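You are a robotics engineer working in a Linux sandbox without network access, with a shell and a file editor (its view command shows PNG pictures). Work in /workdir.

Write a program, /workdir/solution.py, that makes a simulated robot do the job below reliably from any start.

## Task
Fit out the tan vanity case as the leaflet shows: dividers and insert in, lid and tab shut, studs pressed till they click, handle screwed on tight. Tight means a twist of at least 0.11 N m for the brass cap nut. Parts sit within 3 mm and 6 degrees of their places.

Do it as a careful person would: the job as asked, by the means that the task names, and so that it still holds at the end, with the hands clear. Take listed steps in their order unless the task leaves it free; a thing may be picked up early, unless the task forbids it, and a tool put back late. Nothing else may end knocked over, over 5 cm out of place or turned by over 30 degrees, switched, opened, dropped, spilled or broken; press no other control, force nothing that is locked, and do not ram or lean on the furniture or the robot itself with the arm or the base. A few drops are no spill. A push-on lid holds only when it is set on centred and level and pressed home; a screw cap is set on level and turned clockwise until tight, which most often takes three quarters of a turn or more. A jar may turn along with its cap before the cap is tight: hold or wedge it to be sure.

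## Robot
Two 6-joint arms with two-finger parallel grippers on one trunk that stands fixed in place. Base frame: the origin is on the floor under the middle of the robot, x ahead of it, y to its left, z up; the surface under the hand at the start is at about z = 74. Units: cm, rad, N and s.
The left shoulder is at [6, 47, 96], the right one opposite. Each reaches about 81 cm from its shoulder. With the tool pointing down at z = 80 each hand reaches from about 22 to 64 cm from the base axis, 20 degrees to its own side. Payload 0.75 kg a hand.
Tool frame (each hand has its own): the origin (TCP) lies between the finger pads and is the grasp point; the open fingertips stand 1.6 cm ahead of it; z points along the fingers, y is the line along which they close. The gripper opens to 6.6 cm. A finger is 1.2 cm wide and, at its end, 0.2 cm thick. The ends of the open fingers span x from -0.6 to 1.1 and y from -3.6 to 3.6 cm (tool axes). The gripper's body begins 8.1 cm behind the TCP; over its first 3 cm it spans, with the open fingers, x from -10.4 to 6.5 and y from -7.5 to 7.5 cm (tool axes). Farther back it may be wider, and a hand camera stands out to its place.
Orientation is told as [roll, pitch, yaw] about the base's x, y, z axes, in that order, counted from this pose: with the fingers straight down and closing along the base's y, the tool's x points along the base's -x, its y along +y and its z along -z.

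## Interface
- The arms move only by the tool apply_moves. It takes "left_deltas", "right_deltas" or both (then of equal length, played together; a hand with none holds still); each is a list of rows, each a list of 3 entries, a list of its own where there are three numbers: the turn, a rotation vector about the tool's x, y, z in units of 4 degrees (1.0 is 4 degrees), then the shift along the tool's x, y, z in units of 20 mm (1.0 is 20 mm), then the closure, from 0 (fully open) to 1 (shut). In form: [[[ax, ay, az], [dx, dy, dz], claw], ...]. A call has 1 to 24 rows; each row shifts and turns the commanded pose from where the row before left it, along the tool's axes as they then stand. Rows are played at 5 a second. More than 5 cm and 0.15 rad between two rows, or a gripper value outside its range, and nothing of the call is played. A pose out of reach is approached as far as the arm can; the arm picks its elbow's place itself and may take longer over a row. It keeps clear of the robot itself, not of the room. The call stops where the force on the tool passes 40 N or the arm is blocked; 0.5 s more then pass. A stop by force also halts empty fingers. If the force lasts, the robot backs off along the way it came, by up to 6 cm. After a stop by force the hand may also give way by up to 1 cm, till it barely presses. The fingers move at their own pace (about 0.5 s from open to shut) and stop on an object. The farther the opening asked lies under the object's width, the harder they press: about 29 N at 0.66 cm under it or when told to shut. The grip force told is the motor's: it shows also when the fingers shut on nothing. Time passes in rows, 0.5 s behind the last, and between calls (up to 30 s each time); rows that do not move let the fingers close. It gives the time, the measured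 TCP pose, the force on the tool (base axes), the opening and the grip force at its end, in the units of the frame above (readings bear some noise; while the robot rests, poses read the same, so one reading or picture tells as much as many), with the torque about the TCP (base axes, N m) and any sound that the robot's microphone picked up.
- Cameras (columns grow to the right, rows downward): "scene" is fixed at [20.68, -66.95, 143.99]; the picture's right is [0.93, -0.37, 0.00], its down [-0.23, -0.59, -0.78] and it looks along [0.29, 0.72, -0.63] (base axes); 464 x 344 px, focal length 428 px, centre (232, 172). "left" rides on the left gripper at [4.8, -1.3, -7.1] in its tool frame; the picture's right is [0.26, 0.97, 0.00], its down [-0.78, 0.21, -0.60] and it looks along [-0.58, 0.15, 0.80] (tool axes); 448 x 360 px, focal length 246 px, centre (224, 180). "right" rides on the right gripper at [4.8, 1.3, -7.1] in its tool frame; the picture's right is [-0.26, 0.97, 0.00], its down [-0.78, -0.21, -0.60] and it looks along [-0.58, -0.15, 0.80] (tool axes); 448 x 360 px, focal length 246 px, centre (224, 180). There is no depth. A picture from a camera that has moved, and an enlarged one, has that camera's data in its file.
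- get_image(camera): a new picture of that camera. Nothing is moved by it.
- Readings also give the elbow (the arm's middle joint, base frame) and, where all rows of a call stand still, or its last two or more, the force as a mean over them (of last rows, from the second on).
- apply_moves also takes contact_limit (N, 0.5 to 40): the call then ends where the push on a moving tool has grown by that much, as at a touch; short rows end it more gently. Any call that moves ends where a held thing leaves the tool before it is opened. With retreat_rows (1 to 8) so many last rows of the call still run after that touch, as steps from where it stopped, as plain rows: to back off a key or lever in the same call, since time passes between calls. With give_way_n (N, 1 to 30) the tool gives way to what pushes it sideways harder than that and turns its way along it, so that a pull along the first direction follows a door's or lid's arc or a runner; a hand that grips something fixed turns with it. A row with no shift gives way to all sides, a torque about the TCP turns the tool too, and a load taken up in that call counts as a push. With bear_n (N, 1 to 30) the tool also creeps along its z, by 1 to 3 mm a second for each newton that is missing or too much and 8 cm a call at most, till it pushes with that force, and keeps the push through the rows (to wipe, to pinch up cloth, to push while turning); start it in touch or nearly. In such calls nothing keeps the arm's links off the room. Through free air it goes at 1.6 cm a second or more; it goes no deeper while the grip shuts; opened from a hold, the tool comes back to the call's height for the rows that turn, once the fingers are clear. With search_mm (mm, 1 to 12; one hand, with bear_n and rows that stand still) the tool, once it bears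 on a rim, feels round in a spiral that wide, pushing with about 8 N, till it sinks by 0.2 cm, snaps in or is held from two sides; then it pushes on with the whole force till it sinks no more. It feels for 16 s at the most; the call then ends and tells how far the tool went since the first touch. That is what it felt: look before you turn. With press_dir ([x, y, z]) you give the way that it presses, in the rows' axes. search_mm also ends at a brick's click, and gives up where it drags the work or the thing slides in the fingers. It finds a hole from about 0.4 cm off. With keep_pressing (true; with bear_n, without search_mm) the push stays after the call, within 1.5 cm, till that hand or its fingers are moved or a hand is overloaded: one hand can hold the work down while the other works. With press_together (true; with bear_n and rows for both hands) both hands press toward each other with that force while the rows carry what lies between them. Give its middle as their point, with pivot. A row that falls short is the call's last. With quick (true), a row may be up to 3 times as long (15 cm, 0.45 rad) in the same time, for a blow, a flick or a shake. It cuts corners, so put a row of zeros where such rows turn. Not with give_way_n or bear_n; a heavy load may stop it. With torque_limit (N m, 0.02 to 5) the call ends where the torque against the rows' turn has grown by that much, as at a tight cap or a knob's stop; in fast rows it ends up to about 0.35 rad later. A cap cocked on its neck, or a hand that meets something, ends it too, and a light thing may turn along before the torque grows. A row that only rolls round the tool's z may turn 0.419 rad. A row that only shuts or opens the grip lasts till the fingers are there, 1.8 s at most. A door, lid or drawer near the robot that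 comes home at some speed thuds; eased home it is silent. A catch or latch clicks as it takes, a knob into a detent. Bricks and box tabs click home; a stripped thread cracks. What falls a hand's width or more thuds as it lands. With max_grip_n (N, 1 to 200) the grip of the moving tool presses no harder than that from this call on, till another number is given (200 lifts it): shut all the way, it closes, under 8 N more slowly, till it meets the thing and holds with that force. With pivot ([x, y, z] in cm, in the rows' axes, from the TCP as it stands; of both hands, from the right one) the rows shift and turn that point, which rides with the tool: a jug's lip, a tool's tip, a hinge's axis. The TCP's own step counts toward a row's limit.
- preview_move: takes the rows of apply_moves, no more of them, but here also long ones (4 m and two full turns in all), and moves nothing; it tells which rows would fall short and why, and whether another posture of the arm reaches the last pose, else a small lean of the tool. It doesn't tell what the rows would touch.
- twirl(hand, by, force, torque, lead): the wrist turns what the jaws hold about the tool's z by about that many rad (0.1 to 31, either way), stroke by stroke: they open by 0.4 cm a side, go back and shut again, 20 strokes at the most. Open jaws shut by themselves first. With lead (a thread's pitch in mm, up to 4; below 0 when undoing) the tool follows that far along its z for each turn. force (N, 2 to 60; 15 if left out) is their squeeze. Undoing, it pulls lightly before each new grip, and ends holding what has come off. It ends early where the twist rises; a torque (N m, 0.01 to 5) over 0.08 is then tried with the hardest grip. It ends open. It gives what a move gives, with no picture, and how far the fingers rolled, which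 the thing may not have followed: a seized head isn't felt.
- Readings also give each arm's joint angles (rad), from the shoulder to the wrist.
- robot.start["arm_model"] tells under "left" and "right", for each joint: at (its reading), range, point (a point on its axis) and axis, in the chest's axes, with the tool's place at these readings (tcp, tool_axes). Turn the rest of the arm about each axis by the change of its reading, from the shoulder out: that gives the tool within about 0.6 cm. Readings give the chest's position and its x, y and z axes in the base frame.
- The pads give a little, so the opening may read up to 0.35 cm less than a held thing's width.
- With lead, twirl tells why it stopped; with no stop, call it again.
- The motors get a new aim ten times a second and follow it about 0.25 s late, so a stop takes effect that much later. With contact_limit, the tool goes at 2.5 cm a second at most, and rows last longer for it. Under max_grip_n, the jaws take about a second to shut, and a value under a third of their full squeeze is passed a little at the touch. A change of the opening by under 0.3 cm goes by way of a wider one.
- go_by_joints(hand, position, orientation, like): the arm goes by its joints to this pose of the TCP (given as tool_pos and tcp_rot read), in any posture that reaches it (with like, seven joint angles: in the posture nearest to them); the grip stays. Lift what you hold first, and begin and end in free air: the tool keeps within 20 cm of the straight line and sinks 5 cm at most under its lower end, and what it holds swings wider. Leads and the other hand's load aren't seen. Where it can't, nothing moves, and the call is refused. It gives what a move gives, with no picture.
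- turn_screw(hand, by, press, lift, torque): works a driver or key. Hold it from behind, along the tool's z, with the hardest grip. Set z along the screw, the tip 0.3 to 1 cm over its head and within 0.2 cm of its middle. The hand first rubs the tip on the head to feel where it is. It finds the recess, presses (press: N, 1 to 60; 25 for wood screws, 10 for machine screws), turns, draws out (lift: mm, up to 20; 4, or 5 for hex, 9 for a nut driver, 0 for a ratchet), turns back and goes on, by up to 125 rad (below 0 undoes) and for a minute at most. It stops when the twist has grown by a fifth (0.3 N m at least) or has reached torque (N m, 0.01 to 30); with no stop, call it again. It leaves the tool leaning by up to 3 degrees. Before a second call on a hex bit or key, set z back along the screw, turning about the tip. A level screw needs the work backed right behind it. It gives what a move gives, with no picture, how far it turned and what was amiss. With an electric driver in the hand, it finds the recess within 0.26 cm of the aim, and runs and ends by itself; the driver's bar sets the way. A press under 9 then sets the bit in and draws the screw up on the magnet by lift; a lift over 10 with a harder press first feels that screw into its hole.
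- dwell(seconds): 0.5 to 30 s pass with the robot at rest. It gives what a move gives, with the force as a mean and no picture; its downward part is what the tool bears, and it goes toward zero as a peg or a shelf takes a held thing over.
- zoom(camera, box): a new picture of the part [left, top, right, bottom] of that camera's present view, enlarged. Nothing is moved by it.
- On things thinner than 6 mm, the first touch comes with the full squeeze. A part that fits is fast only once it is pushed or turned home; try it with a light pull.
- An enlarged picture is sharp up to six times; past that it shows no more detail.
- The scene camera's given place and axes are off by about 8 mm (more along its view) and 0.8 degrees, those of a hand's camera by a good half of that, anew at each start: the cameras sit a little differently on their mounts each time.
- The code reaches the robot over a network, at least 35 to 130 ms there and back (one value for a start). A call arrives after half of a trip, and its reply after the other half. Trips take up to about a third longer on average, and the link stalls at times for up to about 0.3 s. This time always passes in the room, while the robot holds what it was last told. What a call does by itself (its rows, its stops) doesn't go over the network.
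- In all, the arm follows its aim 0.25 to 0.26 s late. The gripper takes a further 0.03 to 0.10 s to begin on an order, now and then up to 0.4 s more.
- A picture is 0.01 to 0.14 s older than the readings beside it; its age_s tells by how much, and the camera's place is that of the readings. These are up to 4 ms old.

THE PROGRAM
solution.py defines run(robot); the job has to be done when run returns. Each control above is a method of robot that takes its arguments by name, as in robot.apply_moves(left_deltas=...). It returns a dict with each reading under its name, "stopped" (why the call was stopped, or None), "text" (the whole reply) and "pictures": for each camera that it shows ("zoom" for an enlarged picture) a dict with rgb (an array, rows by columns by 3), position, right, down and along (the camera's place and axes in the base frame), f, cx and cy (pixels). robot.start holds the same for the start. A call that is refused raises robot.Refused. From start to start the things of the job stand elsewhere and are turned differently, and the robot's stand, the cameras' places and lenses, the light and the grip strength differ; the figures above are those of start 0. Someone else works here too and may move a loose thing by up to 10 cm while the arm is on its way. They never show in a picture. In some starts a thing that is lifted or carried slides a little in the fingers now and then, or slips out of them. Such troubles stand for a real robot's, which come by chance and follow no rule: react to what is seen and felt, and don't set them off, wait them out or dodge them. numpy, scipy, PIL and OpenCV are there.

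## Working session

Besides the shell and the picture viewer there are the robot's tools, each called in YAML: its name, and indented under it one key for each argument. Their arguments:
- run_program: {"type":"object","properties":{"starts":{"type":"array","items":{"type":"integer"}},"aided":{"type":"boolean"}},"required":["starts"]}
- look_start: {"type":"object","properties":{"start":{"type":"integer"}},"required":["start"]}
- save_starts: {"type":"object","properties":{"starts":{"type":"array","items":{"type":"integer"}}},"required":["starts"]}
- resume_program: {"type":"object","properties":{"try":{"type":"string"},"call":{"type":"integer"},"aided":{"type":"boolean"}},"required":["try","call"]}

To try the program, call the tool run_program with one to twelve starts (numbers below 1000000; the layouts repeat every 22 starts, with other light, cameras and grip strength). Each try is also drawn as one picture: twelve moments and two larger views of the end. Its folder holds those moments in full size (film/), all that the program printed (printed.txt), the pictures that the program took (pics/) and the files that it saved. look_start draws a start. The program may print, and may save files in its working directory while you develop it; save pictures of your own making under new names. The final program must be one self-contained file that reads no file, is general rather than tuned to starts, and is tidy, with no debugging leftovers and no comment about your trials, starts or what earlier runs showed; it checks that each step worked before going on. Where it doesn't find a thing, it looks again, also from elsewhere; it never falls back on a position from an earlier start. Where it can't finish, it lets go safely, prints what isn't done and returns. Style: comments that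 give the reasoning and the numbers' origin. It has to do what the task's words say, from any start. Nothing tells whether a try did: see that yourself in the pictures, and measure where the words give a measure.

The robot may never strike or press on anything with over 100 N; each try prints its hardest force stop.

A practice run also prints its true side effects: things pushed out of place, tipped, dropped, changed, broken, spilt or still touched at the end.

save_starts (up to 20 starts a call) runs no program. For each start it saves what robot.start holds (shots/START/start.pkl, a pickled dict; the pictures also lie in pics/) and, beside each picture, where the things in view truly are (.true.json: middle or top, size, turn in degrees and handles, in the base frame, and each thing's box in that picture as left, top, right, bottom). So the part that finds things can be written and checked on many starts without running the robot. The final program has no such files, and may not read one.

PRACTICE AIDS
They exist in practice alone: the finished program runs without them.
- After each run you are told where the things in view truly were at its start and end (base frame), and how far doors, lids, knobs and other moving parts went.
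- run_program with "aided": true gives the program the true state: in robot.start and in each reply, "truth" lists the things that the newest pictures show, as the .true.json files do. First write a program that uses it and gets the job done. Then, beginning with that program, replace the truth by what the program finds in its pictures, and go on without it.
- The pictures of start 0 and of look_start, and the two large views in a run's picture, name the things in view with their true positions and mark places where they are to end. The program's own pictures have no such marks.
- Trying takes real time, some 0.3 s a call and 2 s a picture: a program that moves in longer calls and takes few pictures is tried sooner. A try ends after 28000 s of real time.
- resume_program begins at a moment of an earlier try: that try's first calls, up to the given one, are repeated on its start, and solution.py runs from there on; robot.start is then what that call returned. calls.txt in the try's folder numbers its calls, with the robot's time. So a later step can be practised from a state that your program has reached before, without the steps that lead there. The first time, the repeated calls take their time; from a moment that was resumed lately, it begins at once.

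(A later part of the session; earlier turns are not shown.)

run_program:
  starts: [78,79,80,81,82,83,84,85,86,87,88,89]

```text
start 78: the program ran to its end; ended at 1290 s after 821 calls; force stops 0; side effects: none; picture: runs/047_start78/film.png
truly, at the start (base frame, cm): tan vanity case middle [49.4, 14.7, 77.9], turned 94.0 degrees; long divider middle [50.1, 42.6, 76.8], turned 6.0 degrees; short divider middle [50.6, 38.2, 76.8], turned 6.0 degrees; cream jewellery insert middle [33.1, 11.5, 75.3], turned -84.0 degrees; leather handle middle [32.0, 32.7, 75.5], turned -65.0 degrees; brass handle collar middle [49.0, -7.7, 75.3], turned 51.0 degrees; brass handle collar middle [30.6, -9.4, 74.3], turned -116.0 degrees; brass cap nut middle [62.2, 9.1, 75.0], turned 176.0 degrees; brass cap nut middle [59.3, 1.4, 75.0], turned -101.0 degrees; brass corner stud middle [58.7, 4.8, 74.8], turned -8.0 degrees; brass corner stud middle [37.1, -12.3, 74.8], turned -80.0 degrees; brass corner stud middle [45.5, 27.1, 74.8], turned 44.0 degrees; closing tab middle [40.2, 14.1, 94.7], turned to 85.0 degrees (shut 0.0, open 100.0); vanity case lid middle [41.9, 14.2, 87.1], turned to 102.0 degrees (shut 0.0, open 102.0); fittings board middle [45.5, -4.5, 74.5], turned -90.0 degrees; divider stand middle [50.3, 40.4, 75.0], turned -84.0 degrees
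truly, at the end (base frame, cm): tan vanity case middle [33.1, 32.1, 77.9], turned 91.0 degrees; leather handle middle [33.1, 32.1, 85.4], turned 91.0 degrees; brass handle collar middle [32.9, 38.1, 83.6], turned 26.0 degrees; brass handle collar middle [33.1, 26.1, 83.6], turned -143.0 degrees; brass cap nut middle [33.2, 26.1, 85.3], turned -139.0 degrees; brass cap nut middle [33.0, 38.1, 85.3], turned -27.0 degrees; brass corner stud middle [37.0, 39.7, 83.5], turned 52.0 degrees; brass corner stud middle [28.8, 39.6, 83.5], turned 79.0 degrees; brass corner stud middle [37.3, 24.7, 83.5], turned 16.0 degrees; brass corner stud middle [29.1, 24.6, 83.5], turned -158.0 degrees; vanity case lid middle [33.1, 32.1, 82.5], turned to -0.0 degrees (shut 0.0, open 102.0); closing tab middle [38.8, 32.3, 80.8], turned to 0.0 degrees (shut 0.0, open 100.0); trough lid middle [32.5, -40.8, 75.2], turned -90.0 degrees; white paint trough middle [33.7, -29.5, 75.5], turned -90.0 degrees; red thumb nut middle [31.0, -56.5, 74.7], turned -90.0 degrees; white cleaner bottle middle [35.8, 59.3, 77.7], turned -90.0 degrees
truly, parts that move: closing tab turns from 0 (shut) to 100 (open) degrees: 85 at the start, 0 to 100 on the way, 0 at the end; vanity case lid turns from 0 (shut) to 102 (open) degrees: 102 at the start, -0 to 102 on the way, -0 at the end

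start 79: the simulator could not run this start; take another

start 80: the program ran to its end; ended at 1284 s after 755 calls; force stops 0; side effects: none; picture: runs/047_start80/film.png
truly, at the start (base frame, cm): tan vanity case middle [46.1, 10.1, 77.9], turned 8.0 degrees; long divider middle [45.0, 33.2, 76.8], turned -6.0 degrees; short divider middle [44.5, 28.8, 76.8], turned -6.0 degrees; cream jewellery insert middle [26.8, 12.5, 75.3], turned 108.0 degrees; leather handle middle [26.8, 35.3, 75.5], turned 83.0 degrees; brass handle collar middle [44.0, 22.4, 74.3], turned 105.0 degrees; brass handle collar middle [47.9, -1.2, 74.3], turned 47.0 degrees; brass cap nut middle [33.9, -3.5, 75.0], turned 86.0 degrees; brass cap nut middle [59.3, 2.7, 75.0], turned -116.0 degrees; brass corner stud middle [54.0, -8.2, 74.8], turned 62.0 degrees; brass corner stud middle [39.3, -5.2, 74.8], turned -80.0 degrees; brass corner stud middle [29.2, -1.4, 74.8], turned -164.0 degrees; brass corner stud middle [24.5, -12.7, 74.8], turned -46.0 degrees; closing tab middle [44.8, 19.2, 94.7], turned to 85.0 degrees (shut 0.0, open 100.0); vanity case lid middle [45.1, 17.5, 87.1], turned to 102.0 degrees (shut 0.0, open 102.0); divider stand middle [44.8, 31.0, 75.0], turned -96.0 degrees
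truly, at the end (base frame, cm): leather handle middle [45.4, 17.9, 85.4], turned -5.0 degrees; brass handle collar middle [51.4, 17.4, 83.6], turned -20.0 degrees; brass cap nut middle [51.5, 17.4, 85.3], turned 129.0 degrees; brass cap nut middle [59.3, 2.7, 75.0], turned -116.0 degrees; brass corner stud middle [52.6, 13.1, 83.5], turned 9.0 degrees; white paint trough middle [28.7, -34.5, 75.5], turned -90.0 degrees; trough lid middle [27.5, -45.8, 75.2], turned -90.0 degrees; roller cheek middle [43.5, -35.5, 76.3], turned -90.0 degrees; roller base middle [41.2, -48.0, 78.0], turned -90.0 degrees; closing tab middle [46.0, 23.6, 80.8], turned to 0.0 degrees (shut 0.0, open 100.0); roller cheek middle [43.5, -28.5, 76.3], turned -90.0 degrees; divider stand middle [44.8, 31.1, 75.0], turned -96.0 degrees; vanity case lid middle [45.5, 17.9, 82.5], turned to -0.0 degrees (shut 0.0, open 102.0); black bearing keeper middle [34.5, -61.8, 75.8], turned -90.0 degrees; red thumb nut middle [26.0, -61.5, 74.7], turned -90.0 degrees; brass bearing middle [52.5, -35.5, 74.8], turned -90.0 degrees
truly, parts that move: closing tab turns from 0 (shut) to 100 (open) degrees: 85 at the start, 0 to 100 on the way, 0 at the end; vanity case lid turns from 0 (shut) to 102 (open) degrees: 102 at the start, -0 to 102 on the way, -0 at the end

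start 81: the program ran to its end; ended at 1201 s after 739 calls; force stops 0; side effects: none; picture: runs/047_start81/film.png
truly, at the start (base frame, cm): tan vanity case middle [41.4, 13.6, 77.9], turned -85.0 degrees; long divider middle [36.0, 41.1, 76.8], turned -16.0 degrees; short divider middle [34.8, 36.9, 76.8], turned -16.0 degrees; cream jewellery insert middle [25.9, 13.2, 75.3], turned -89.0 degrees; leather handle middle [35.8, 27.9, 75.5], turned 15.0 degrees; brass handle collar middle [45.0, 0.6, 75.3], turned -123.0 degrees; brass handle collar middle [49.5, -4.5, 75.3], turned 36.0 degrees; brass cap nut middle [62.5, 7.8, 75.0], turned 23.0 degrees; brass cap nut middle [40.1, 0.6, 76.0], turned 165.0 degrees; brass corner stud middle [40.4, -16.9, 74.8], turned 38.0 degrees; closing tab middle [50.6, 14.3, 94.7], turned to 85.0 degrees (shut 0.0, open 100.0); vanity case lid middle [48.9, 14.2, 87.1], turned to 102.0 degrees (shut 0.0, open 102.0); fittings board middle [40.5, -4.5, 74.5], turned -90.0 degrees; roller cheek middle [43.5, -23.5, 76.3], turned -90.0 degrees; white paint trough middle [28.7, -29.5, 75.5], turned -90.0 degrees; roller cheek middle [43.5, -30.5, 76.3], turned -90.0 degrees
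truly, at the end (base frame, cm): tan vanity case middle [51.3, 34.0, 77.9], turned -87.0 degrees; leather handle middle [51.4, 33.9, 85.4], turned 93.0 degrees; brass handle collar middle [51.0, 39.9, 83.6], turned -117.0 degrees; brass handle collar middle [51.6, 28.0, 83.6], turned 70.0 degrees; brass cap nut middle [51.6, 28.0, 85.3], turned 43.0 degrees; brass cap nut middle [50.9, 40.0, 85.3], turned -173.0 degrees; brass corner stud middle [46.8, 41.2, 83.5], turned 115.0 degrees; brass corner stud middle [47.6, 26.3, 83.5], turned 158.0 degrees; brass corner stud middle [55.8, 26.7, 83.5], turned -60.0 degrees; closing tab middle [45.5, 33.6, 80.8], turned to 0.0 degrees (shut 0.0, open 100.0); trough lid middle [27.5, -40.8, 75.2], turned -90.0 degrees; divider stand middle [35.4, 39.1, 75.0], turned -106.0 degrees; brown oil bottle middle [30.8, 53.3, 77.3], turned -90.0 degrees; vanity case lid middle [51.3, 34.0, 82.5], turned to -0.0 degrees (shut 0.0, open 102.0); white paint trough middle [28.7, -29.5, 75.5], turned -90.0 degrees; roller base middle [41.2, -43.0, 78.0], turned -90.0 degrees
truly, parts that move: closing tab turns from 0 (shut) to 100 (open) degrees: 85 at the start, 0 to 100 on the way, 0 at the end; vanity case lid turns from 0 (shut) to 102 (open) degrees: 102 at the start, -0 to 102 on the way, -0 at the end

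start 82: the program ran to its end; ended at 1491 s after 935 calls; force stops 0; side effects: none; picture: runs/047_start82/film.png
truly, at the start (base frame, cm): tan vanity case middle [44.7, 2.3, 77.9], turned 56.0 degrees; long divider middle [46.8, 31.3, 76.8], turned -10.0 degrees; short divider middle [46.0, 26.9, 76.8], turned -10.0 degrees; cream jewellery insert middle [27.8, 12.0, 75.3], turned 94.0 degrees; leather handle middle [48.6, 18.5, 75.5], turned 16.0 degrees; brass handle collar middle [57.0, -12.1, 74.3], turned 109.0 degrees; brass handle collar middle [26.6, -23.9, 74.3], turned -1.0 degrees; brass cap nut middle [38.5, -11.4, 75.0], turned 170.0 degrees; brass cap nut middle [48.1, -20.7, 76.0], turned -58.0 degrees; brass corner stud middle [51.6, -32.6, 74.8], turned -20.0 degrees; brass corner stud middle [27.2, -11.1, 74.8], turned 177.0 degrees; brass corner stud middle [61.4, -8.8, 74.8], turned -28.0 degrees; brass corner stud middle [47.3, -11.7, 74.8], turned 5.0 degrees; closing tab middle [37.1, 7.5, 94.7], turned to 85.0 degrees (shut 0.0, open 100.0); vanity case lid middle [38.5, 6.5, 87.1], turned to 102.0 degrees (shut 0.0, open 102.0); fittings board middle [42.8, -21.8, 74.5], turned -88.0 degrees
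truly, at the end (base frame, cm): tan vanity case middle [43.3, 15.2, 77.9], turned 167.0 degrees; leather handle middle [43.3, 15.3, 85.4], turned -13.0 degrees; brass handle collar middle [37.4, 16.6, 83.6], turned 159.0 degrees; brass handle collar middle [49.1, 13.9, 83.6], turned 100.0 degrees; brass cap nut middle [49.2, 13.9, 85.3], turned 175.0 degrees; brass cap nut middle [37.5, 16.6, 85.3], turned -88.0 degrees; brass corner stud middle [35.1, 12.9, 83.5], turned -33.0 degrees; brass corner stud middle [37.0, 20.9, 83.5], turned 54.0 degrees; white cleaner bottle middle [30.8, 44.3, 77.7], turned -90.0 degrees; brown oil bottle middle [30.8, 38.3, 77.3], turned -90.0 degrees; grey suede eraser middle [24.8, 41.3, 75.5], turned -94.0 degrees; white paint trough middle [28.7, -44.5, 75.5], turned -90.0 degrees; horsehair brush middle [27.8, 50.3, 75.5], turned -88.0 degrees; roller cheek middle [43.5, -38.5, 76.3], turned -90.0 degrees; roller cheek middle [43.5, -45.5, 76.3], turned -90.0 degrees; trough lid middle [27.5, -55.8, 75.2], turned -90.0 degrees
truly, parts that move: closing tab turns from 0 (shut) to 100 (open) degrees: 85 at the start, 0 to 100 on the way, 0 at the end; vanity case lid turns from 0 (shut) to 102 (open) degrees: 102 at the start, -0 to 102 on the way, -0 at the end

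start 83: the program ran to its end; ended at 1219 s after 758 calls; force stops 0; side effects: none; picture: runs/047_start83/film.png
truly, at the start (base frame, cm): tan vanity case middle [51.8, 6.4, 77.9], turned -2.0 degrees; long divider middle [37.5, 35.6, 76.8], turned 16.0 degrees; short divider middle [38.8, 31.3, 76.8], turned 16.0 degrees; cream jewellery insert middle [30.0, 6.7, 75.3], turned 3.0 degrees; leather handle middle [26.7, 23.1, 75.5], turned 171.0 degrees; brass handle collar middle [41.7, -18.8, 75.3], turned 9.0 degrees; brass handle collar middle [64.8, -13.2, 74.3], turned 47.0 degrees; brass cap nut middle [27.3, -1.3, 75.0], turned 12.0 degrees; brass cap nut middle [52.0, -4.1, 75.0], turned -141.0 degrees; brass corner stud middle [45.0, -29.3, 74.8], turned -18.0 degrees; brass corner stud middle [35.5, -6.3, 74.8], turned 3.0 degrees; brass corner stud middle [26.0, -22.2, 74.8], turned -75.0 degrees; brass corner stud middle [26.5, -14.6, 74.8], turned 108.0 degrees; closing tab middle [52.1, 15.6, 94.7], turned to 85.0 degrees (shut 0.0, open 100.0); vanity case lid middle [52.0, 13.9, 87.1], turned to 102.0 degrees (shut 0.0, open 102.0); fittings board middle [41.7, -16.0, 74.5], turned -97.0 degrees
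truly, at the end (base frame, cm): tan vanity case middle [44.9, 18.4, 77.9], turned -73.0 degrees; leather handle middle [45.0, 18.3, 85.4], turned -73.0 degrees; brass handle collar middle [43.2, 24.1, 83.6], turned 115.0 degrees; brass handle collar middle [46.7, 12.6, 83.6], turned 39.0 degrees; brass cap nut middle [43.2, 24.1, 85.3], turned 45.0 degrees; brass cap nut middle [46.7, 12.7, 85.3], turned 164.0 degrees; brass corner stud middle [51.1, 12.4, 83.5], turned 177.0 degrees; brass corner stud middle [43.2, 10.0, 83.5], turned -59.0 degrees; brass corner stud middle [46.7, 26.8, 83.5], turned 124.0 degrees; brown oil bottle middle [30.8, 43.3, 77.3], turned -90.0 degrees; white cleaner bottle middle [30.8, 49.3, 77.7], turned -90.0 degrees; white paint trough middle [28.7, -39.5, 75.5], turned -90.0 degrees; grey suede eraser middle [24.8, 46.3, 75.5], turned -94.0 degrees; roller cheek middle [43.5, -40.5, 76.3], turned -90.0 degrees; divider stand middle [38.1, 33.5, 75.0], turned -74.0 degrees; trough lid middle [27.5, -50.8, 75.2], turned -90.0 degrees
truly, parts that move: closing tab turns from 0 (shut) to 100 (open) degrees: 85 at the start, 0 to 100 on the way, 0 at the end; vanity case lid turns from 0 (shut) to 102 (open) degrees: 102 at the start, -0 to 102 on the way, -0 at the end

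start 84: the program ran to its end; ended at 1122 s after 702 calls; force stops 0; side effects: none; picture: runs/047_start84/film.png
truly, at the start (base frame, cm): tan vanity case middle [42.4, 24.9, 77.9], turned -94.0 degrees; long divider middle [32.6, 52.4, 76.8], turned 21.0 degrees; short divider middle [34.1, 48.2, 76.8], turned 21.0 degrees; cream jewellery insert middle [28.4, 25.0, 75.3], turned -90.0 degrees; leather handle middle [50.0, 43.6, 75.5], turned 153.0 degrees; brass handle collar middle [25.6, 38.4, 74.3], turned -55.0 degrees; brass handle collar middle [49.4, -5.8, 74.3], turned -128.0 degrees; brass cap nut middle [27.3, 11.9, 75.0], turned -81.0 degrees; brass cap nut middle [47.1, -4.9, 74.9], turned -4.0 degrees; brass corner stud middle [63.7, 16.2, 74.8], turned -39.0 degrees; brass corner stud middle [27.1, 7.6, 74.8], turned -57.0 degrees; fittings board middle [40.5, 5.5, 74.5], turned -90.0 degrees; closing tab middle [51.6, 24.2, 94.7], turned to 85.0 degrees (shut 0.0, open 100.0); roller cheek middle [43.5, -13.5, 76.3], turned -90.0 degrees; vanity case lid middle [49.8, 24.4, 87.1], turned to 102.0 degrees (shut 0.0, open 102.0); white paint trough middle [28.7, -19.5, 75.5], turned -90.0 degrees
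truly, at the end (base frame, cm): tan vanity case middle [41.6, 35.9, 77.9], turned 130.0 degrees; leather handle middle [41.5, 35.8, 85.4], turned 129.0 degrees; brass handle collar middle [45.4, 31.2, 83.6], turned -105.0 degrees; brass handle collar middle [37.8, 40.4, 83.6], turned -88.0 degrees; brass cap nut middle [45.4, 31.2, 85.3], turned -80.0 degrees; brass cap nut middle [37.7, 40.5, 85.3], turned -81.0 degrees; brass corner stud middle [39.9, 44.3, 83.5], turned 31.0 degrees; brass corner stud middle [33.6, 39.0, 83.5], turned 58.0 degrees; vanity case lid middle [41.6, 35.9, 82.5], turned to -0.0 degrees (shut 0.0, open 102.0); closing tab middle [46.0, 39.5, 80.8], turned to 0.0 degrees (shut 0.0, open 100.0); black bearing keeper middle [34.5, -46.8, 75.8], turned -90.0 degrees; red thumb nut middle [26.0, -46.5, 74.7], turned -90.0 degrees; trough lid middle [27.5, -30.8, 75.2], turned -90.0 degrees; divider stand middle [33.3, 50.3, 75.0], turned -70.0 degrees; black bearing keeper middle [34.5, -53.2, 75.8], turned -90.0 degrees; blue wiper middle [42.5, -50.0, 76.7], turned 0.0 degrees
truly, parts that move: closing tab turns from 0 (shut) to 100 (open) degrees: 85 at the start, 0 to 100 on the way, 0 at the end; vanity case lid turns from 0 (shut) to 102 (open) degrees: 102 at the start, -0 to 102 on the way, -0 at the end

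start 85: the program ran to its end; ended at 1297 s after 805 calls; force stops 0; side effects: none; picture: runs/047_start85/film.png
truly, at the start (base frame, cm): tan vanity case middle [41.1, 11.3, 77.9], turned -89.0 degrees; long divider middle [42.7, 35.6, 76.8], turned 22.0 degrees; short divider middle [44.4, 31.5, 76.8], turned 22.0 degrees; cream jewellery insert middle [27.2, 17.9, 75.3], turned 98.0 degrees; leather handle middle [42.4, 25.3, 75.5], turned -2.0 degrees; brass handle collar middle [34.5, -1.1, 74.3], turned 94.0 degrees; brass handle collar middle [36.3, -22.8, 74.3], turned 145.0 degrees; brass cap nut middle [47.0, -16.9, 76.0], turned -117.0 degrees; brass cap nut middle [26.1, 2.4, 75.0], turned 138.0 degrees; brass corner stud middle [41.3, -20.9, 74.8], turned 145.0 degrees; brass corner stud middle [41.2, -2.3, 74.8], turned 94.0 degrees; closing tab middle [50.3, 11.4, 94.7], turned to 85.0 degrees (shut 0.0, open 100.0); vanity case lid middle [48.6, 11.3, 87.1], turned to 102.0 degrees (shut 0.0, open 102.0); fittings board middle [43.3, -12.6, 74.5], turned -89.0 degrees; divider stand middle [43.6, 33.5, 75.0], turned -68.0 degrees; roller cheek middle [43.5, -28.5, 76.3], turned -90.0 degrees
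truly, at the end (base frame, cm): tan vanity case middle [41.3, 16.5, 77.9], turned -85.0 degrees; leather handle middle [41.4, 16.4, 85.4], turned 95.0 degrees; brass handle collar middle [40.8, 22.4, 83.6], turned 98.0 degrees; brass handle collar middle [41.9, 10.4, 83.6], turned 18.0 degrees; brass cap nut middle [41.9, 10.5, 85.3], turned -93.0 degrees; brass cap nut middle [40.7, 22.4, 85.3], turned 134.0 degrees; brass corner stud middle [46.1, 9.4, 83.5], turned 152.0 degrees; brass corner stud middle [37.9, 8.6, 83.5], turned 61.0 degrees; brass corner stud middle [44.7, 24.3, 83.5], turned 35.0 degrees; white paint trough middle [28.7, -34.5, 75.5], turned -90.0 degrees; trough lid middle [27.5, -45.8, 75.2], turned -90.0 degrees; roller cheek middle [43.5, -35.5, 76.3], turned -90.0 degrees; roller base middle [41.2, -48.0, 78.0], turned -90.0 degrees; divider stand middle [43.5, 33.7, 75.0], turned -69.0 degrees; roller cheek middle [43.5, -28.5, 76.3], turned -90.0 degrees; vanity case lid middle [41.3, 16.5, 82.5], turned to -0.0 degrees (shut 0.0, open 102.0)
truly, parts that move: closing tab turns from 0 (shut) to 100 (open) degrees: 85 at the start, 0 to 100 on the way, 0 at the end; vanity case lid turns from 0 (shut) to 102 (open) degrees: 102 at the start, -0 to 102 on the way, -0 at the end

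start 86: the program ran to its end; ended at 1529 s after 951 calls; force stops 0; side effects: none; picture: runs/047_start86/film.png
truly, at the start (base frame, cm): tan vanity case middle [42.4, 1.1, 77.9], turned -92.0 degrees; long divider middle [38.5, 29.6, 76.8], turned -9.0 degrees; short divider middle [37.8, 25.3, 76.8], turned -9.0 degrees; cream jewellery insert middle [27.4, 9.1, 75.3], turned 102.0 degrees; leather handle middle [53.3, 20.6, 75.5], turned 109.0 degrees; brass handle collar middle [42.8, -24.2, 75.3], turned 104.0 degrees; brass handle collar middle [26.9, -7.9, 74.3], turned 178.0 degrees; brass cap nut middle [31.3, -29.0, 75.0], turned -101.0 degrees; brass corner stud middle [33.6, -9.9, 74.8], turned -27.0 degrees; brass corner stud middle [40.2, -11.9, 74.8], turned -66.0 degrees; brass corner stud middle [39.0, -35.0, 74.8], turned -162.0 degrees; brass corner stud middle [46.4, -11.3, 74.8], turned 155.0 degrees; closing tab middle [51.6, 0.8, 94.7], turned to 85.0 degrees (shut 0.0, open 100.0); vanity case lid middle [49.9, 0.9, 87.1], turned to 102.0 degrees (shut 0.0, open 102.0); divider stand middle [38.2, 27.5, 75.0], turned -99.0 degrees; fittings board middle [44.5, -23.2, 74.5], turned -93.0 degrees
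truly, at the end (base frame, cm): tan vanity case middle [42.5, 16.5, 77.9], turned 173.0 degrees; leather handle middle [42.6, 16.5, 85.4], turned 173.0 degrees; brass handle collar middle [36.5, 17.3, 83.6], turned 85.0 degrees; brass cap nut middle [36.5, 17.3, 85.3], turned -92.0 degrees; brass corner stud middle [50.5, 19.6, 83.5], turned -10.0 degrees; brass corner stud middle [34.5, 13.4, 83.5], turned -17.0 degrees; brass corner stud middle [35.6, 21.5, 83.5], turned -152.0 degrees; white cleaner bottle middle [30.8, 44.3, 77.7], turned -90.0 degrees; brown oil bottle middle [30.8, 38.3, 77.3], turned -90.0 degrees; grey suede eraser middle [24.8, 41.3, 75.5], turned -94.0 degrees; white paint trough middle [28.7, -44.5, 75.5], turned -90.0 degrees; horsehair brush middle [27.8, 50.3, 75.5], turned -88.0 degrees; roller cheek middle [43.5, -38.5, 76.3], turned -90.0 degrees; roller cheek middle [43.5, -45.5, 76.3], turned -90.0 degrees; closing tab middle [43.2, 22.2, 80.8], turned to 0.0 degrees (shut 0.0, open 100.0); divider stand middle [38.2, 27.5, 75.0], turned -99.0 degrees
truly, parts that move: closing tab turns from 0 (shut) to 100 (open) degrees: 85 at the start, 0 to 100 on the way, 0 at the end; vanity case lid turns from 0 (shut) to 102 (open) degrees: 102 at the start, -0 to 102 on the way, -0 at the end

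start 87: the program ran to its end; ended at 1367 s after 835 calls; force stops 0; side effects: none; picture: runs/047_start87/film.png
truly, at the start (base frame, cm): tan vanity case middle [57.2, 23.1, 77.9], turned 88.0 degrees; long divider middle [41.9, 42.9, 76.8], turned 25.0 degrees; short divider middle [43.7, 38.9, 76.8], turned 25.0 degrees; cream jewellery insert middle [42.0, 21.3, 75.3], turned 84.0 degrees; leather handle middle [63.5, 3.6, 75.5], turned -117.0 degrees; brass handle collar middle [44.8, -13.6, 74.3], turned -27.0 degrees; brass handle collar middle [39.0, -12.1, 74.3], turned -13.0 degrees; brass cap nut middle [32.9, 20.2, 75.0], turned -156.0 degrees; brass cap nut middle [26.5, 0.0, 74.9], turned -86.0 degrees; brass corner stud middle [26.3, -13.9, 74.8], turned -15.0 degrees; closing tab middle [48.0, 23.4, 94.7], turned to 85.0 degrees (shut 0.0, open 100.0); vanity case lid middle [49.7, 23.3, 87.1], turned to 102.0 degrees (shut 0.0, open 102.0); fittings board middle [38.0, -2.1, 74.5], turned -84.0 degrees; roller cheek middle [43.5, -23.5, 76.3], turned -90.0 degrees; divider stand middle [42.8, 40.9, 75.0], turned -65.0 degrees; white paint trough middle [28.7, -29.5, 75.5], turned -90.0 degrees
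truly, at the end (base frame, cm): tan vanity case middle [47.8, 27.7, 77.9], turned -161.0 degrees; leather handle middle [47.8, 27.7, 85.4], turned 18.0 degrees; brass handle collar middle [42.1, 25.6, 83.6], turned 60.0 degrees; brass cap nut middle [53.4, 29.6, 85.3], turned -118.0 degrees; brass cap nut middle [42.1, 25.7, 85.3], turned -106.0 degrees; brass corner stud middle [53.5, 34.0, 83.5], turned -74.0 degrees; brass corner stud middle [42.0, 21.3, 83.5], turned -26.0 degrees; brass corner stud middle [39.3, 29.1, 83.5], turned -117.0 degrees; trough lid middle [27.5, -40.8, 75.2], turned -90.0 degrees; brown oil bottle middle [30.8, 53.3, 77.3], turned -90.0 degrees; vanity case lid middle [47.8, 27.7, 82.5], turned to -0.0 degrees (shut 0.0, open 102.0); white paint trough middle [28.7, -29.5, 75.5], turned -90.0 degrees; roller base middle [41.2, -43.0, 78.0], turned -90.0 degrees; divider stand middle [42.9, 40.8, 75.0], turned -65.0 degrees; roller cheek middle [43.5, -30.5, 76.3], turned -90.0 degrees; white cleaner bottle middle [30.8, 59.3, 77.7], turned -90.0 degrees
truly, parts that move: closing tab turns from 0 (shut) to 100 (open) degrees: 85 at the start, 0 to 100 on the way, 0 at the end; vanity case lid turns from 0 (shut) to 102 (open) degrees: 102 at the start, -0 to 102 on the way, -0 at the end

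start 88: the program ran to its end; ended at 418 s after 218 calls; force stops 0; side effects: none; picture: runs/047_start88/film.png
truly, at the start (base frame, cm): tan vanity case middle [52.2, 9.4, 77.9], turned 72.0 degrees; long divider middle [52.7, 27.8, 76.8], turned 9.0 degrees; short divider middle [53.4, 23.5, 76.8], turned 9.0 degrees; cream jewellery insert middle [35.5, 4.2, 75.3], turned 95.0 degrees; leather handle middle [32.0, 23.1, 75.5], turned -106.0 degrees; brass handle collar middle [52.2, -14.2, 75.3], turned 59.0 degrees; brass handle collar middle [29.8, -8.1, 74.3], turned 56.0 degrees; brass cap nut middle [53.4, -23.4, 74.9], turned 177.0 degrees; brass cap nut middle [35.8, -24.2, 75.0], turned 75.0 degrees; brass corner stud middle [53.7, -25.8, 74.8], turned -50.0 degrees; brass corner stud middle [46.2, -24.8, 74.8], turned -14.0 degrees; brass corner stud middle [62.2, -17.1, 74.8], turned 111.0 degrees; brass corner stud middle [28.5, -14.4, 74.8], turned -176.0 degrees; closing tab middle [43.4, 12.3, 94.7], turned to 85.0 degrees (shut 0.0, open 100.0); vanity case lid middle [45.1, 11.7, 87.1], turned to 102.0 degrees (shut 0.0, open 102.0); divider stand middle [53.1, 25.7, 75.0], turned -81.0 degrees
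truly, at the end (base frame, cm): tan vanity case middle [33.9, 25.5, 77.9], turned 96.0 degrees; long divider middle [33.9, 25.5, 76.7], turned -84.0 degrees; short divider middle [41.9, 27.1, 74.2], turned -87.0 degrees; cream jewellery insert middle [35.5, 4.2, 75.3], turned 95.0 degrees; leather handle middle [50.0, 37.9, 75.5], turned 0.0 degrees; brass handle collar middle [52.2, -14.2, 75.3], turned 59.0 degrees; brass handle collar middle [29.8, -8.1, 74.3], turned 56.0 degrees; brass cap nut middle [53.4, -23.4, 74.9], turned 177.0 degrees; brass cap nut middle [35.8, -24.2, 75.0], turned 75.0 degrees; closing tab middle [24.7, 24.6, 94.7], turned to 85.0 degrees (shut 0.0, open 100.0); vanity case lid middle [26.4, 24.7, 87.1], turned to 102.0 degrees (shut 0.0, open 102.0); brown oil bottle middle [35.8, 43.3, 77.3], turned -90.0 degrees; white cleaner bottle middle [35.8, 49.3, 77.7], turned -90.0 degrees; grey suede eraser middle [29.8, 46.3, 75.5], turned -94.0 degrees; white paint trough middle [33.7, -39.5, 75.5], turned -90.0 degrees; trough lid middle [32.5, -50.8, 75.2], turned -90.0 degrees
truly, parts that move: closing tab turns from 0 (shut) to 100 (open) degrees: 85 at the start, 85 to 85 on the way, 85 at the end; vanity case lid turns from 0 (shut) to 102 (open) degrees: 102 at the start, 101.1 to 102 on the way, 102 at the end

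start 89: the program ran to its end; ended at 1309 s after 785 calls; force stops 0; side effects: none; picture: runs/047_start89/film.png
truly, at the start (base frame, cm): tan vanity case middle [45.5, 17.0, 77.9], turned 0.0 degrees; long divider middle [34.1, 35.4, 76.8], turned 12.0 degrees; short divider middle [35.0, 31.1, 76.8], turned 12.0 degrees; cream jewellery insert middle [29.2, 17.8, 75.3], turned -93.0 degrees; leather handle middle [47.6, 36.1, 75.5], turned 106.0 degrees; brass handle collar middle [45.9, 6.2, 74.3], turned -87.0 degrees; brass handle collar middle [62.1, -6.8, 74.3], turned 107.0 degrees; brass cap nut middle [38.4, 7.7, 75.0], turned -131.0 degrees; brass cap nut middle [36.8, 2.5, 74.9], turned -6.0 degrees; brass corner stud middle [43.1, -17.9, 74.8], turned -157.0 degrees; brass corner stud middle [41.6, 2.9, 74.8], turned 7.0 degrees; brass corner stud middle [64.0, 13.8, 74.8], turned 123.0 degrees; closing tab middle [45.5, 26.2, 94.7], turned to 85.0 degrees (shut 0.0, open 100.0); vanity case lid middle [45.5, 24.5, 87.1], turned to 102.0 degrees (shut 0.0, open 102.0); fittings board middle [40.5, -4.5, 74.5], turned -90.0 degrees; roller cheek middle [43.5, -23.5, 76.3], turned -90.0 degrees
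truly, at the end (base frame, cm): tan vanity case middle [48.1, 26.1, 77.9], turned -152.0 degrees; leather handle middle [48.0, 26.2, 85.4], turned 28.0 degrees; brass handle collar middle [53.3, 28.9, 83.6], turned -61.0 degrees; brass handle collar middle [42.7, 23.3, 83.6], turned 105.0 degrees; brass cap nut middle [53.4, 28.9, 85.3], turned -117.0 degrees; brass cap nut middle [42.8, 23.3, 85.3], turned 69.0 degrees; brass corner stud middle [43.4, 19.0, 83.5], turned 173.0 degrees; brass corner stud middle [52.8, 33.3, 83.5], turned -136.0 degrees; brass corner stud middle [39.5, 26.2, 83.5], turned 152.0 degrees; closing tab middle [45.4, 31.2, 80.8], turned to 0.0 degrees (shut 0.0, open 100.0); trough lid middle [27.5, -40.8, 75.2], turned -90.0 degrees; divider stand middle [34.5, 33.3, 75.0], turned -78.0 degrees; vanity case lid middle [48.1, 26.1, 82.5], turned to -0.0 degrees (shut 0.0, open 102.0); white paint trough middle [28.7, -29.5, 75.5], turned -90.0 degrees; roller base middle [41.2, -43.0, 78.0], turned -90.0 degrees; roller cheek middle [43.5, -30.5, 76.3], turned -90.0 degrees
truly, parts that move: closing tab turns from 0 (shut) to 100 (open) degrees: 85 at the start, 0 to 100 on the way, 0 at the end; vanity case lid turns from 0 (shut) to 102 (open) degrees: 102 at the start, -0 to 102 on the way, -0 at the end
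```

```bash
cd /workdir; tools/sum 047
```

```text
-- 047_start78 #821 1290s end cpu 98 pecks 9 relays 6
#509 #509 822s !! stopped in row 9 (right hand): the held thing left the tool; the commanded pose is now the measured one 
#509 collar 2: the right arm was stopped: stopped in row 9 (right hand): the held thing left the tool; the commanded pose is now the measured one
#801 #801 1265s !! stopped in row 9 (left hand): the torque grew by the amount asked; the commanded pose is now the measured one 
-- 047_start80 #755 1284s end cpu 101 pecks 8 relays 4
#163 the long divider: the long divider caught on the way in
#184 the long divider: the long divider caught on the way in
#197 the long divider: out of the left arm's reach
#702 #702 1178s !! stopped in row 11 (left hand): the torque grew by the amount asked; the commanded pose is now the measured one 
#724 cap nut 2: neither hand can take the cap nut
#728 cap nut 2: neither hand can take the cap nut
#732 cap nut 2: neither hand can take the cap nut
#750 cap nut 2: neither hand can take the cap nut
#754 cap nut 2: neither hand can take the cap nut
#754 #754 1278s FAILED cap nut 2
-- 047_start81 #739 1201s end cpu 95 pecks 9 relays 3
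#336 stud 3: the stud is not where it was
#602 #602 1004s !! stopped in row 13 (left hand): the torque grew by the amount asked; the commanded pose is now the measured one 
-- 047_start82 #935 1491s end cpu 85 pecks 10 relays 8
#891 #891 1435s !! stopped in row 3 (left hand): the torque grew by the amount asked; the commanded pose is now the measured one 
#897 #897 1441s !! stopped in row 2 (left hand): the torque grew by the amount asked; the commanded pose is now the measured one 
#903 #903 1447s !! stopped in row 2 (left hand): the torque grew by the amount asked; the commanded pose is now the measured one 
#907 cap nut 2: the fingers missed the cap nut
-- 047_start83 #758 1219s end cpu 70 pecks 9 relays 5
#617 #617 1016s !! stopped in row 13 (left hand): the torque grew by the amount asked; the commanded pose is now the measured one 
-- 047_start84 #702 1122s end cpu 76 pecks 9 relays 2
#669 #669 1084s !! stopped in row 2 (left hand): the torque grew by the amount asked; the commanded pose is now the measured one 
-- 047_start85 #805 1297s end cpu 95 pecks 10 relays 4
#515 #515 831s !! stopped in row 11 (left hand): the held thing left the tool; the commanded pose is now the measured one 
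#515 collar 2: the left arm was stopped: stopped in row 11 (left hand): the held thing left the tool; the commanded pose is now the measured one
-- 047_start86 #951 1529s end cpu 102 pecks 17 relays 6
#78 standing the case within reach: neither hand can take the insert
#606 collar 2: the fingers shut to 0.00 cm, not on the collar
#930 #930 1501s !! stopped in row 3 (left hand): the torque grew by the amount asked; the commanded pose is now the measured one 
-- 047_start87 #835 1367s end cpu 123 pecks 9 relays 5
#463 #463 762s !! stopped in row 14 (right hand): the held thing left the tool; the commanded pose is now the measured one 
#463 collar 2: the right arm was stopped: stopped in row 14 (right hand): the held thing left the tool; the commanded pose is now the measured one
-- 047_start88 #218 418s end cpu 80 pecks 0 relays 1
#173 #173 301s !! stopped in row 16 (left hand): the held thing left the tool; the commanded pose is now the measured one thud
#173 the short divider: the left arm was stopped: stopped in row 16 (left hand): the held thing left the tool; the commanded pose is now the measured 
#189 the short divider: neither hand can take the short divider
#199 the short divider: neither hand can take the short divider
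#208 the short divider: neither hand can take the short divider
#217 the short divider: neither hand can take the short divider
#217 #217 413s FAILED the short divider
-- 047_start89 #785 1309s end cpu 105 pecks 9 relays 4
```

```bash
cd /workdir; ls; ls src; wc -l src/*; tools/sum 047 | head -120
```

```text
build
exp
frozen
pics
runs
shots
solution.py
src
start0
tmp
tools
00_head.py
10_arm.py
20_view.py
30_calib.py
40_shapes.py
45_kit.py
50_fit.py
55_find.py
60_bench.py
65_sight.py
70_hands.py
75_case.py
80_job.py
    89 src/00_head.py
   284 src/10_arm.py
    58 src/20_view.py
   108 src/30_calib.py
   152 src/40_shapes.py
    73 src/45_kit.py
   134 src/50_fit.py
   166 src/55_find.py
   202 src/60_bench.py
   239 src/65_sight.py
   259 src/70_hands.py
   303 src/75_case.py
   359 src/80_job.py
  2426 total
-- 047_start78 #821 1290s end cpu 98 pecks 9 relays 6
#509 #509 822s !! stopped in row 9 (right hand): the held thing left the tool; the commanded pose is now the measured one 
#509 collar 2: the right arm was stopped: stopped in row 9 (right hand): the held thing left the tool; the commanded pose is now the measured one
#801 #801 1265s !! stopped in row 9 (left hand): the torque grew by the amount asked; the commanded pose is now the measured one 
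-- 047_start80 #755 1284s end cpu 101 pecks 8 relays 4
#163 the long divider: the long divider caught on the way in
#184 the long divider: the long divider caught on the way in
#197 the long divider: out of the left arm's reach
#702 #702 1178s !! stopped in row 11 (left hand): the torque grew by the amount asked; the commanded pose is now the measured one 
#724 cap nut 2: neither hand can take the cap nut
#728 cap nut 2: neither hand can take the cap nut
#732 cap nut 2: neither hand can take the cap nut
#750 cap nut 2: neither hand can take the cap nut
#754 cap nut 2: neither hand can take the cap nut
#754 #754 1278s FAILED cap nut 2
-- 047_start81 #739 1201s end cpu 95 pecks 9 relays 3
#336 stud 3: the stud is not where it was
#602 #602 1004s !! stopped in row 13 (left hand): the torque grew by the amount asked; the commanded pose is now the measured one 
-- 047_start82 #935 1491s end cpu 85 pecks 10 relays 8
#891 #891 1435s !! stopped in row 3 (left hand): the torque grew by the amount asked; the commanded pose is now the measured one 
#897 #897 1441s !! stopped in row 2 (left hand): the torque grew by the amount asked; the commanded pose is now the measured one 
#903 #903 1447s !! stopped in row 2 (left hand): the torque grew by the amount asked; the commanded pose is now the measured one 
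#907 cap nut 2: the fingers missed the cap nut
-- 047_start83 #758 1219s end cpu 70 pecks 9 relays 5
#617 #617 1016s !! stopped in row 13 (left hand): the torque grew by the amount asked; the commanded pose is now the measured one 
-- 047_start84 #702 1122s end cpu 76 pecks 9 relays 2
#669 #669 1084s !! stopped in row 2 (left hand): the torque grew by the amount asked; the commanded pose is now the measured one 
-- 047_start85 #805 1297s end cpu 95 pecks 10 relays 4
#515 #515 831s !! stopped in row 11 (left hand): the held thing left the tool; the commanded pose is now the measured one 
#515 collar 2: the left arm was stopped: stopped in row 11 (left hand): the held thing left the tool; the commanded pose is now the measured one
-- 047_start86 #951 1529s end cpu 102 pecks 17 relays 6
#78 standing the case within reach: neither hand can take the insert
#606 collar 2: the fingers shut to 0.00 cm, not on the collar
#930 #930 1501s !! stopped in row 3 (left hand): the torque grew by the amount asked; the commanded pose is now the measured one 
-- 047_start87 #835 1367s end cpu 123 pecks 9 relays 5
#463 #463 762s !! stopped in row 14 (right hand): the held thing left the tool; the commanded pose is now the measured one 
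#463 collar 2: the right arm was stopped: stopped in row 14 (right hand): the held thing left the tool; the commanded pose is now the measured one
-- 047_start88 #218 418s end cpu 80 pecks 0 relays 1
#173 #173 301s !! stopped in row 16 (left hand): the held thing left the tool; the commanded pose is now the measured one thud
#173 the short divider: the left arm was stopped: stopped in row 16 (left hand): the held thing left the tool; the commanded pose is now the measured 
#189 the short divider: neither hand can take the short divider
#199 the short divider: neither hand can take the short divider
#208 the short divider: neither hand can take the short divider
#217 the short divider: neither hand can take the short divider
#217 #217 413s FAILED the short divider
-- 047_start89 #785 1309s end cpu 105 pecks 9 relays 4
```

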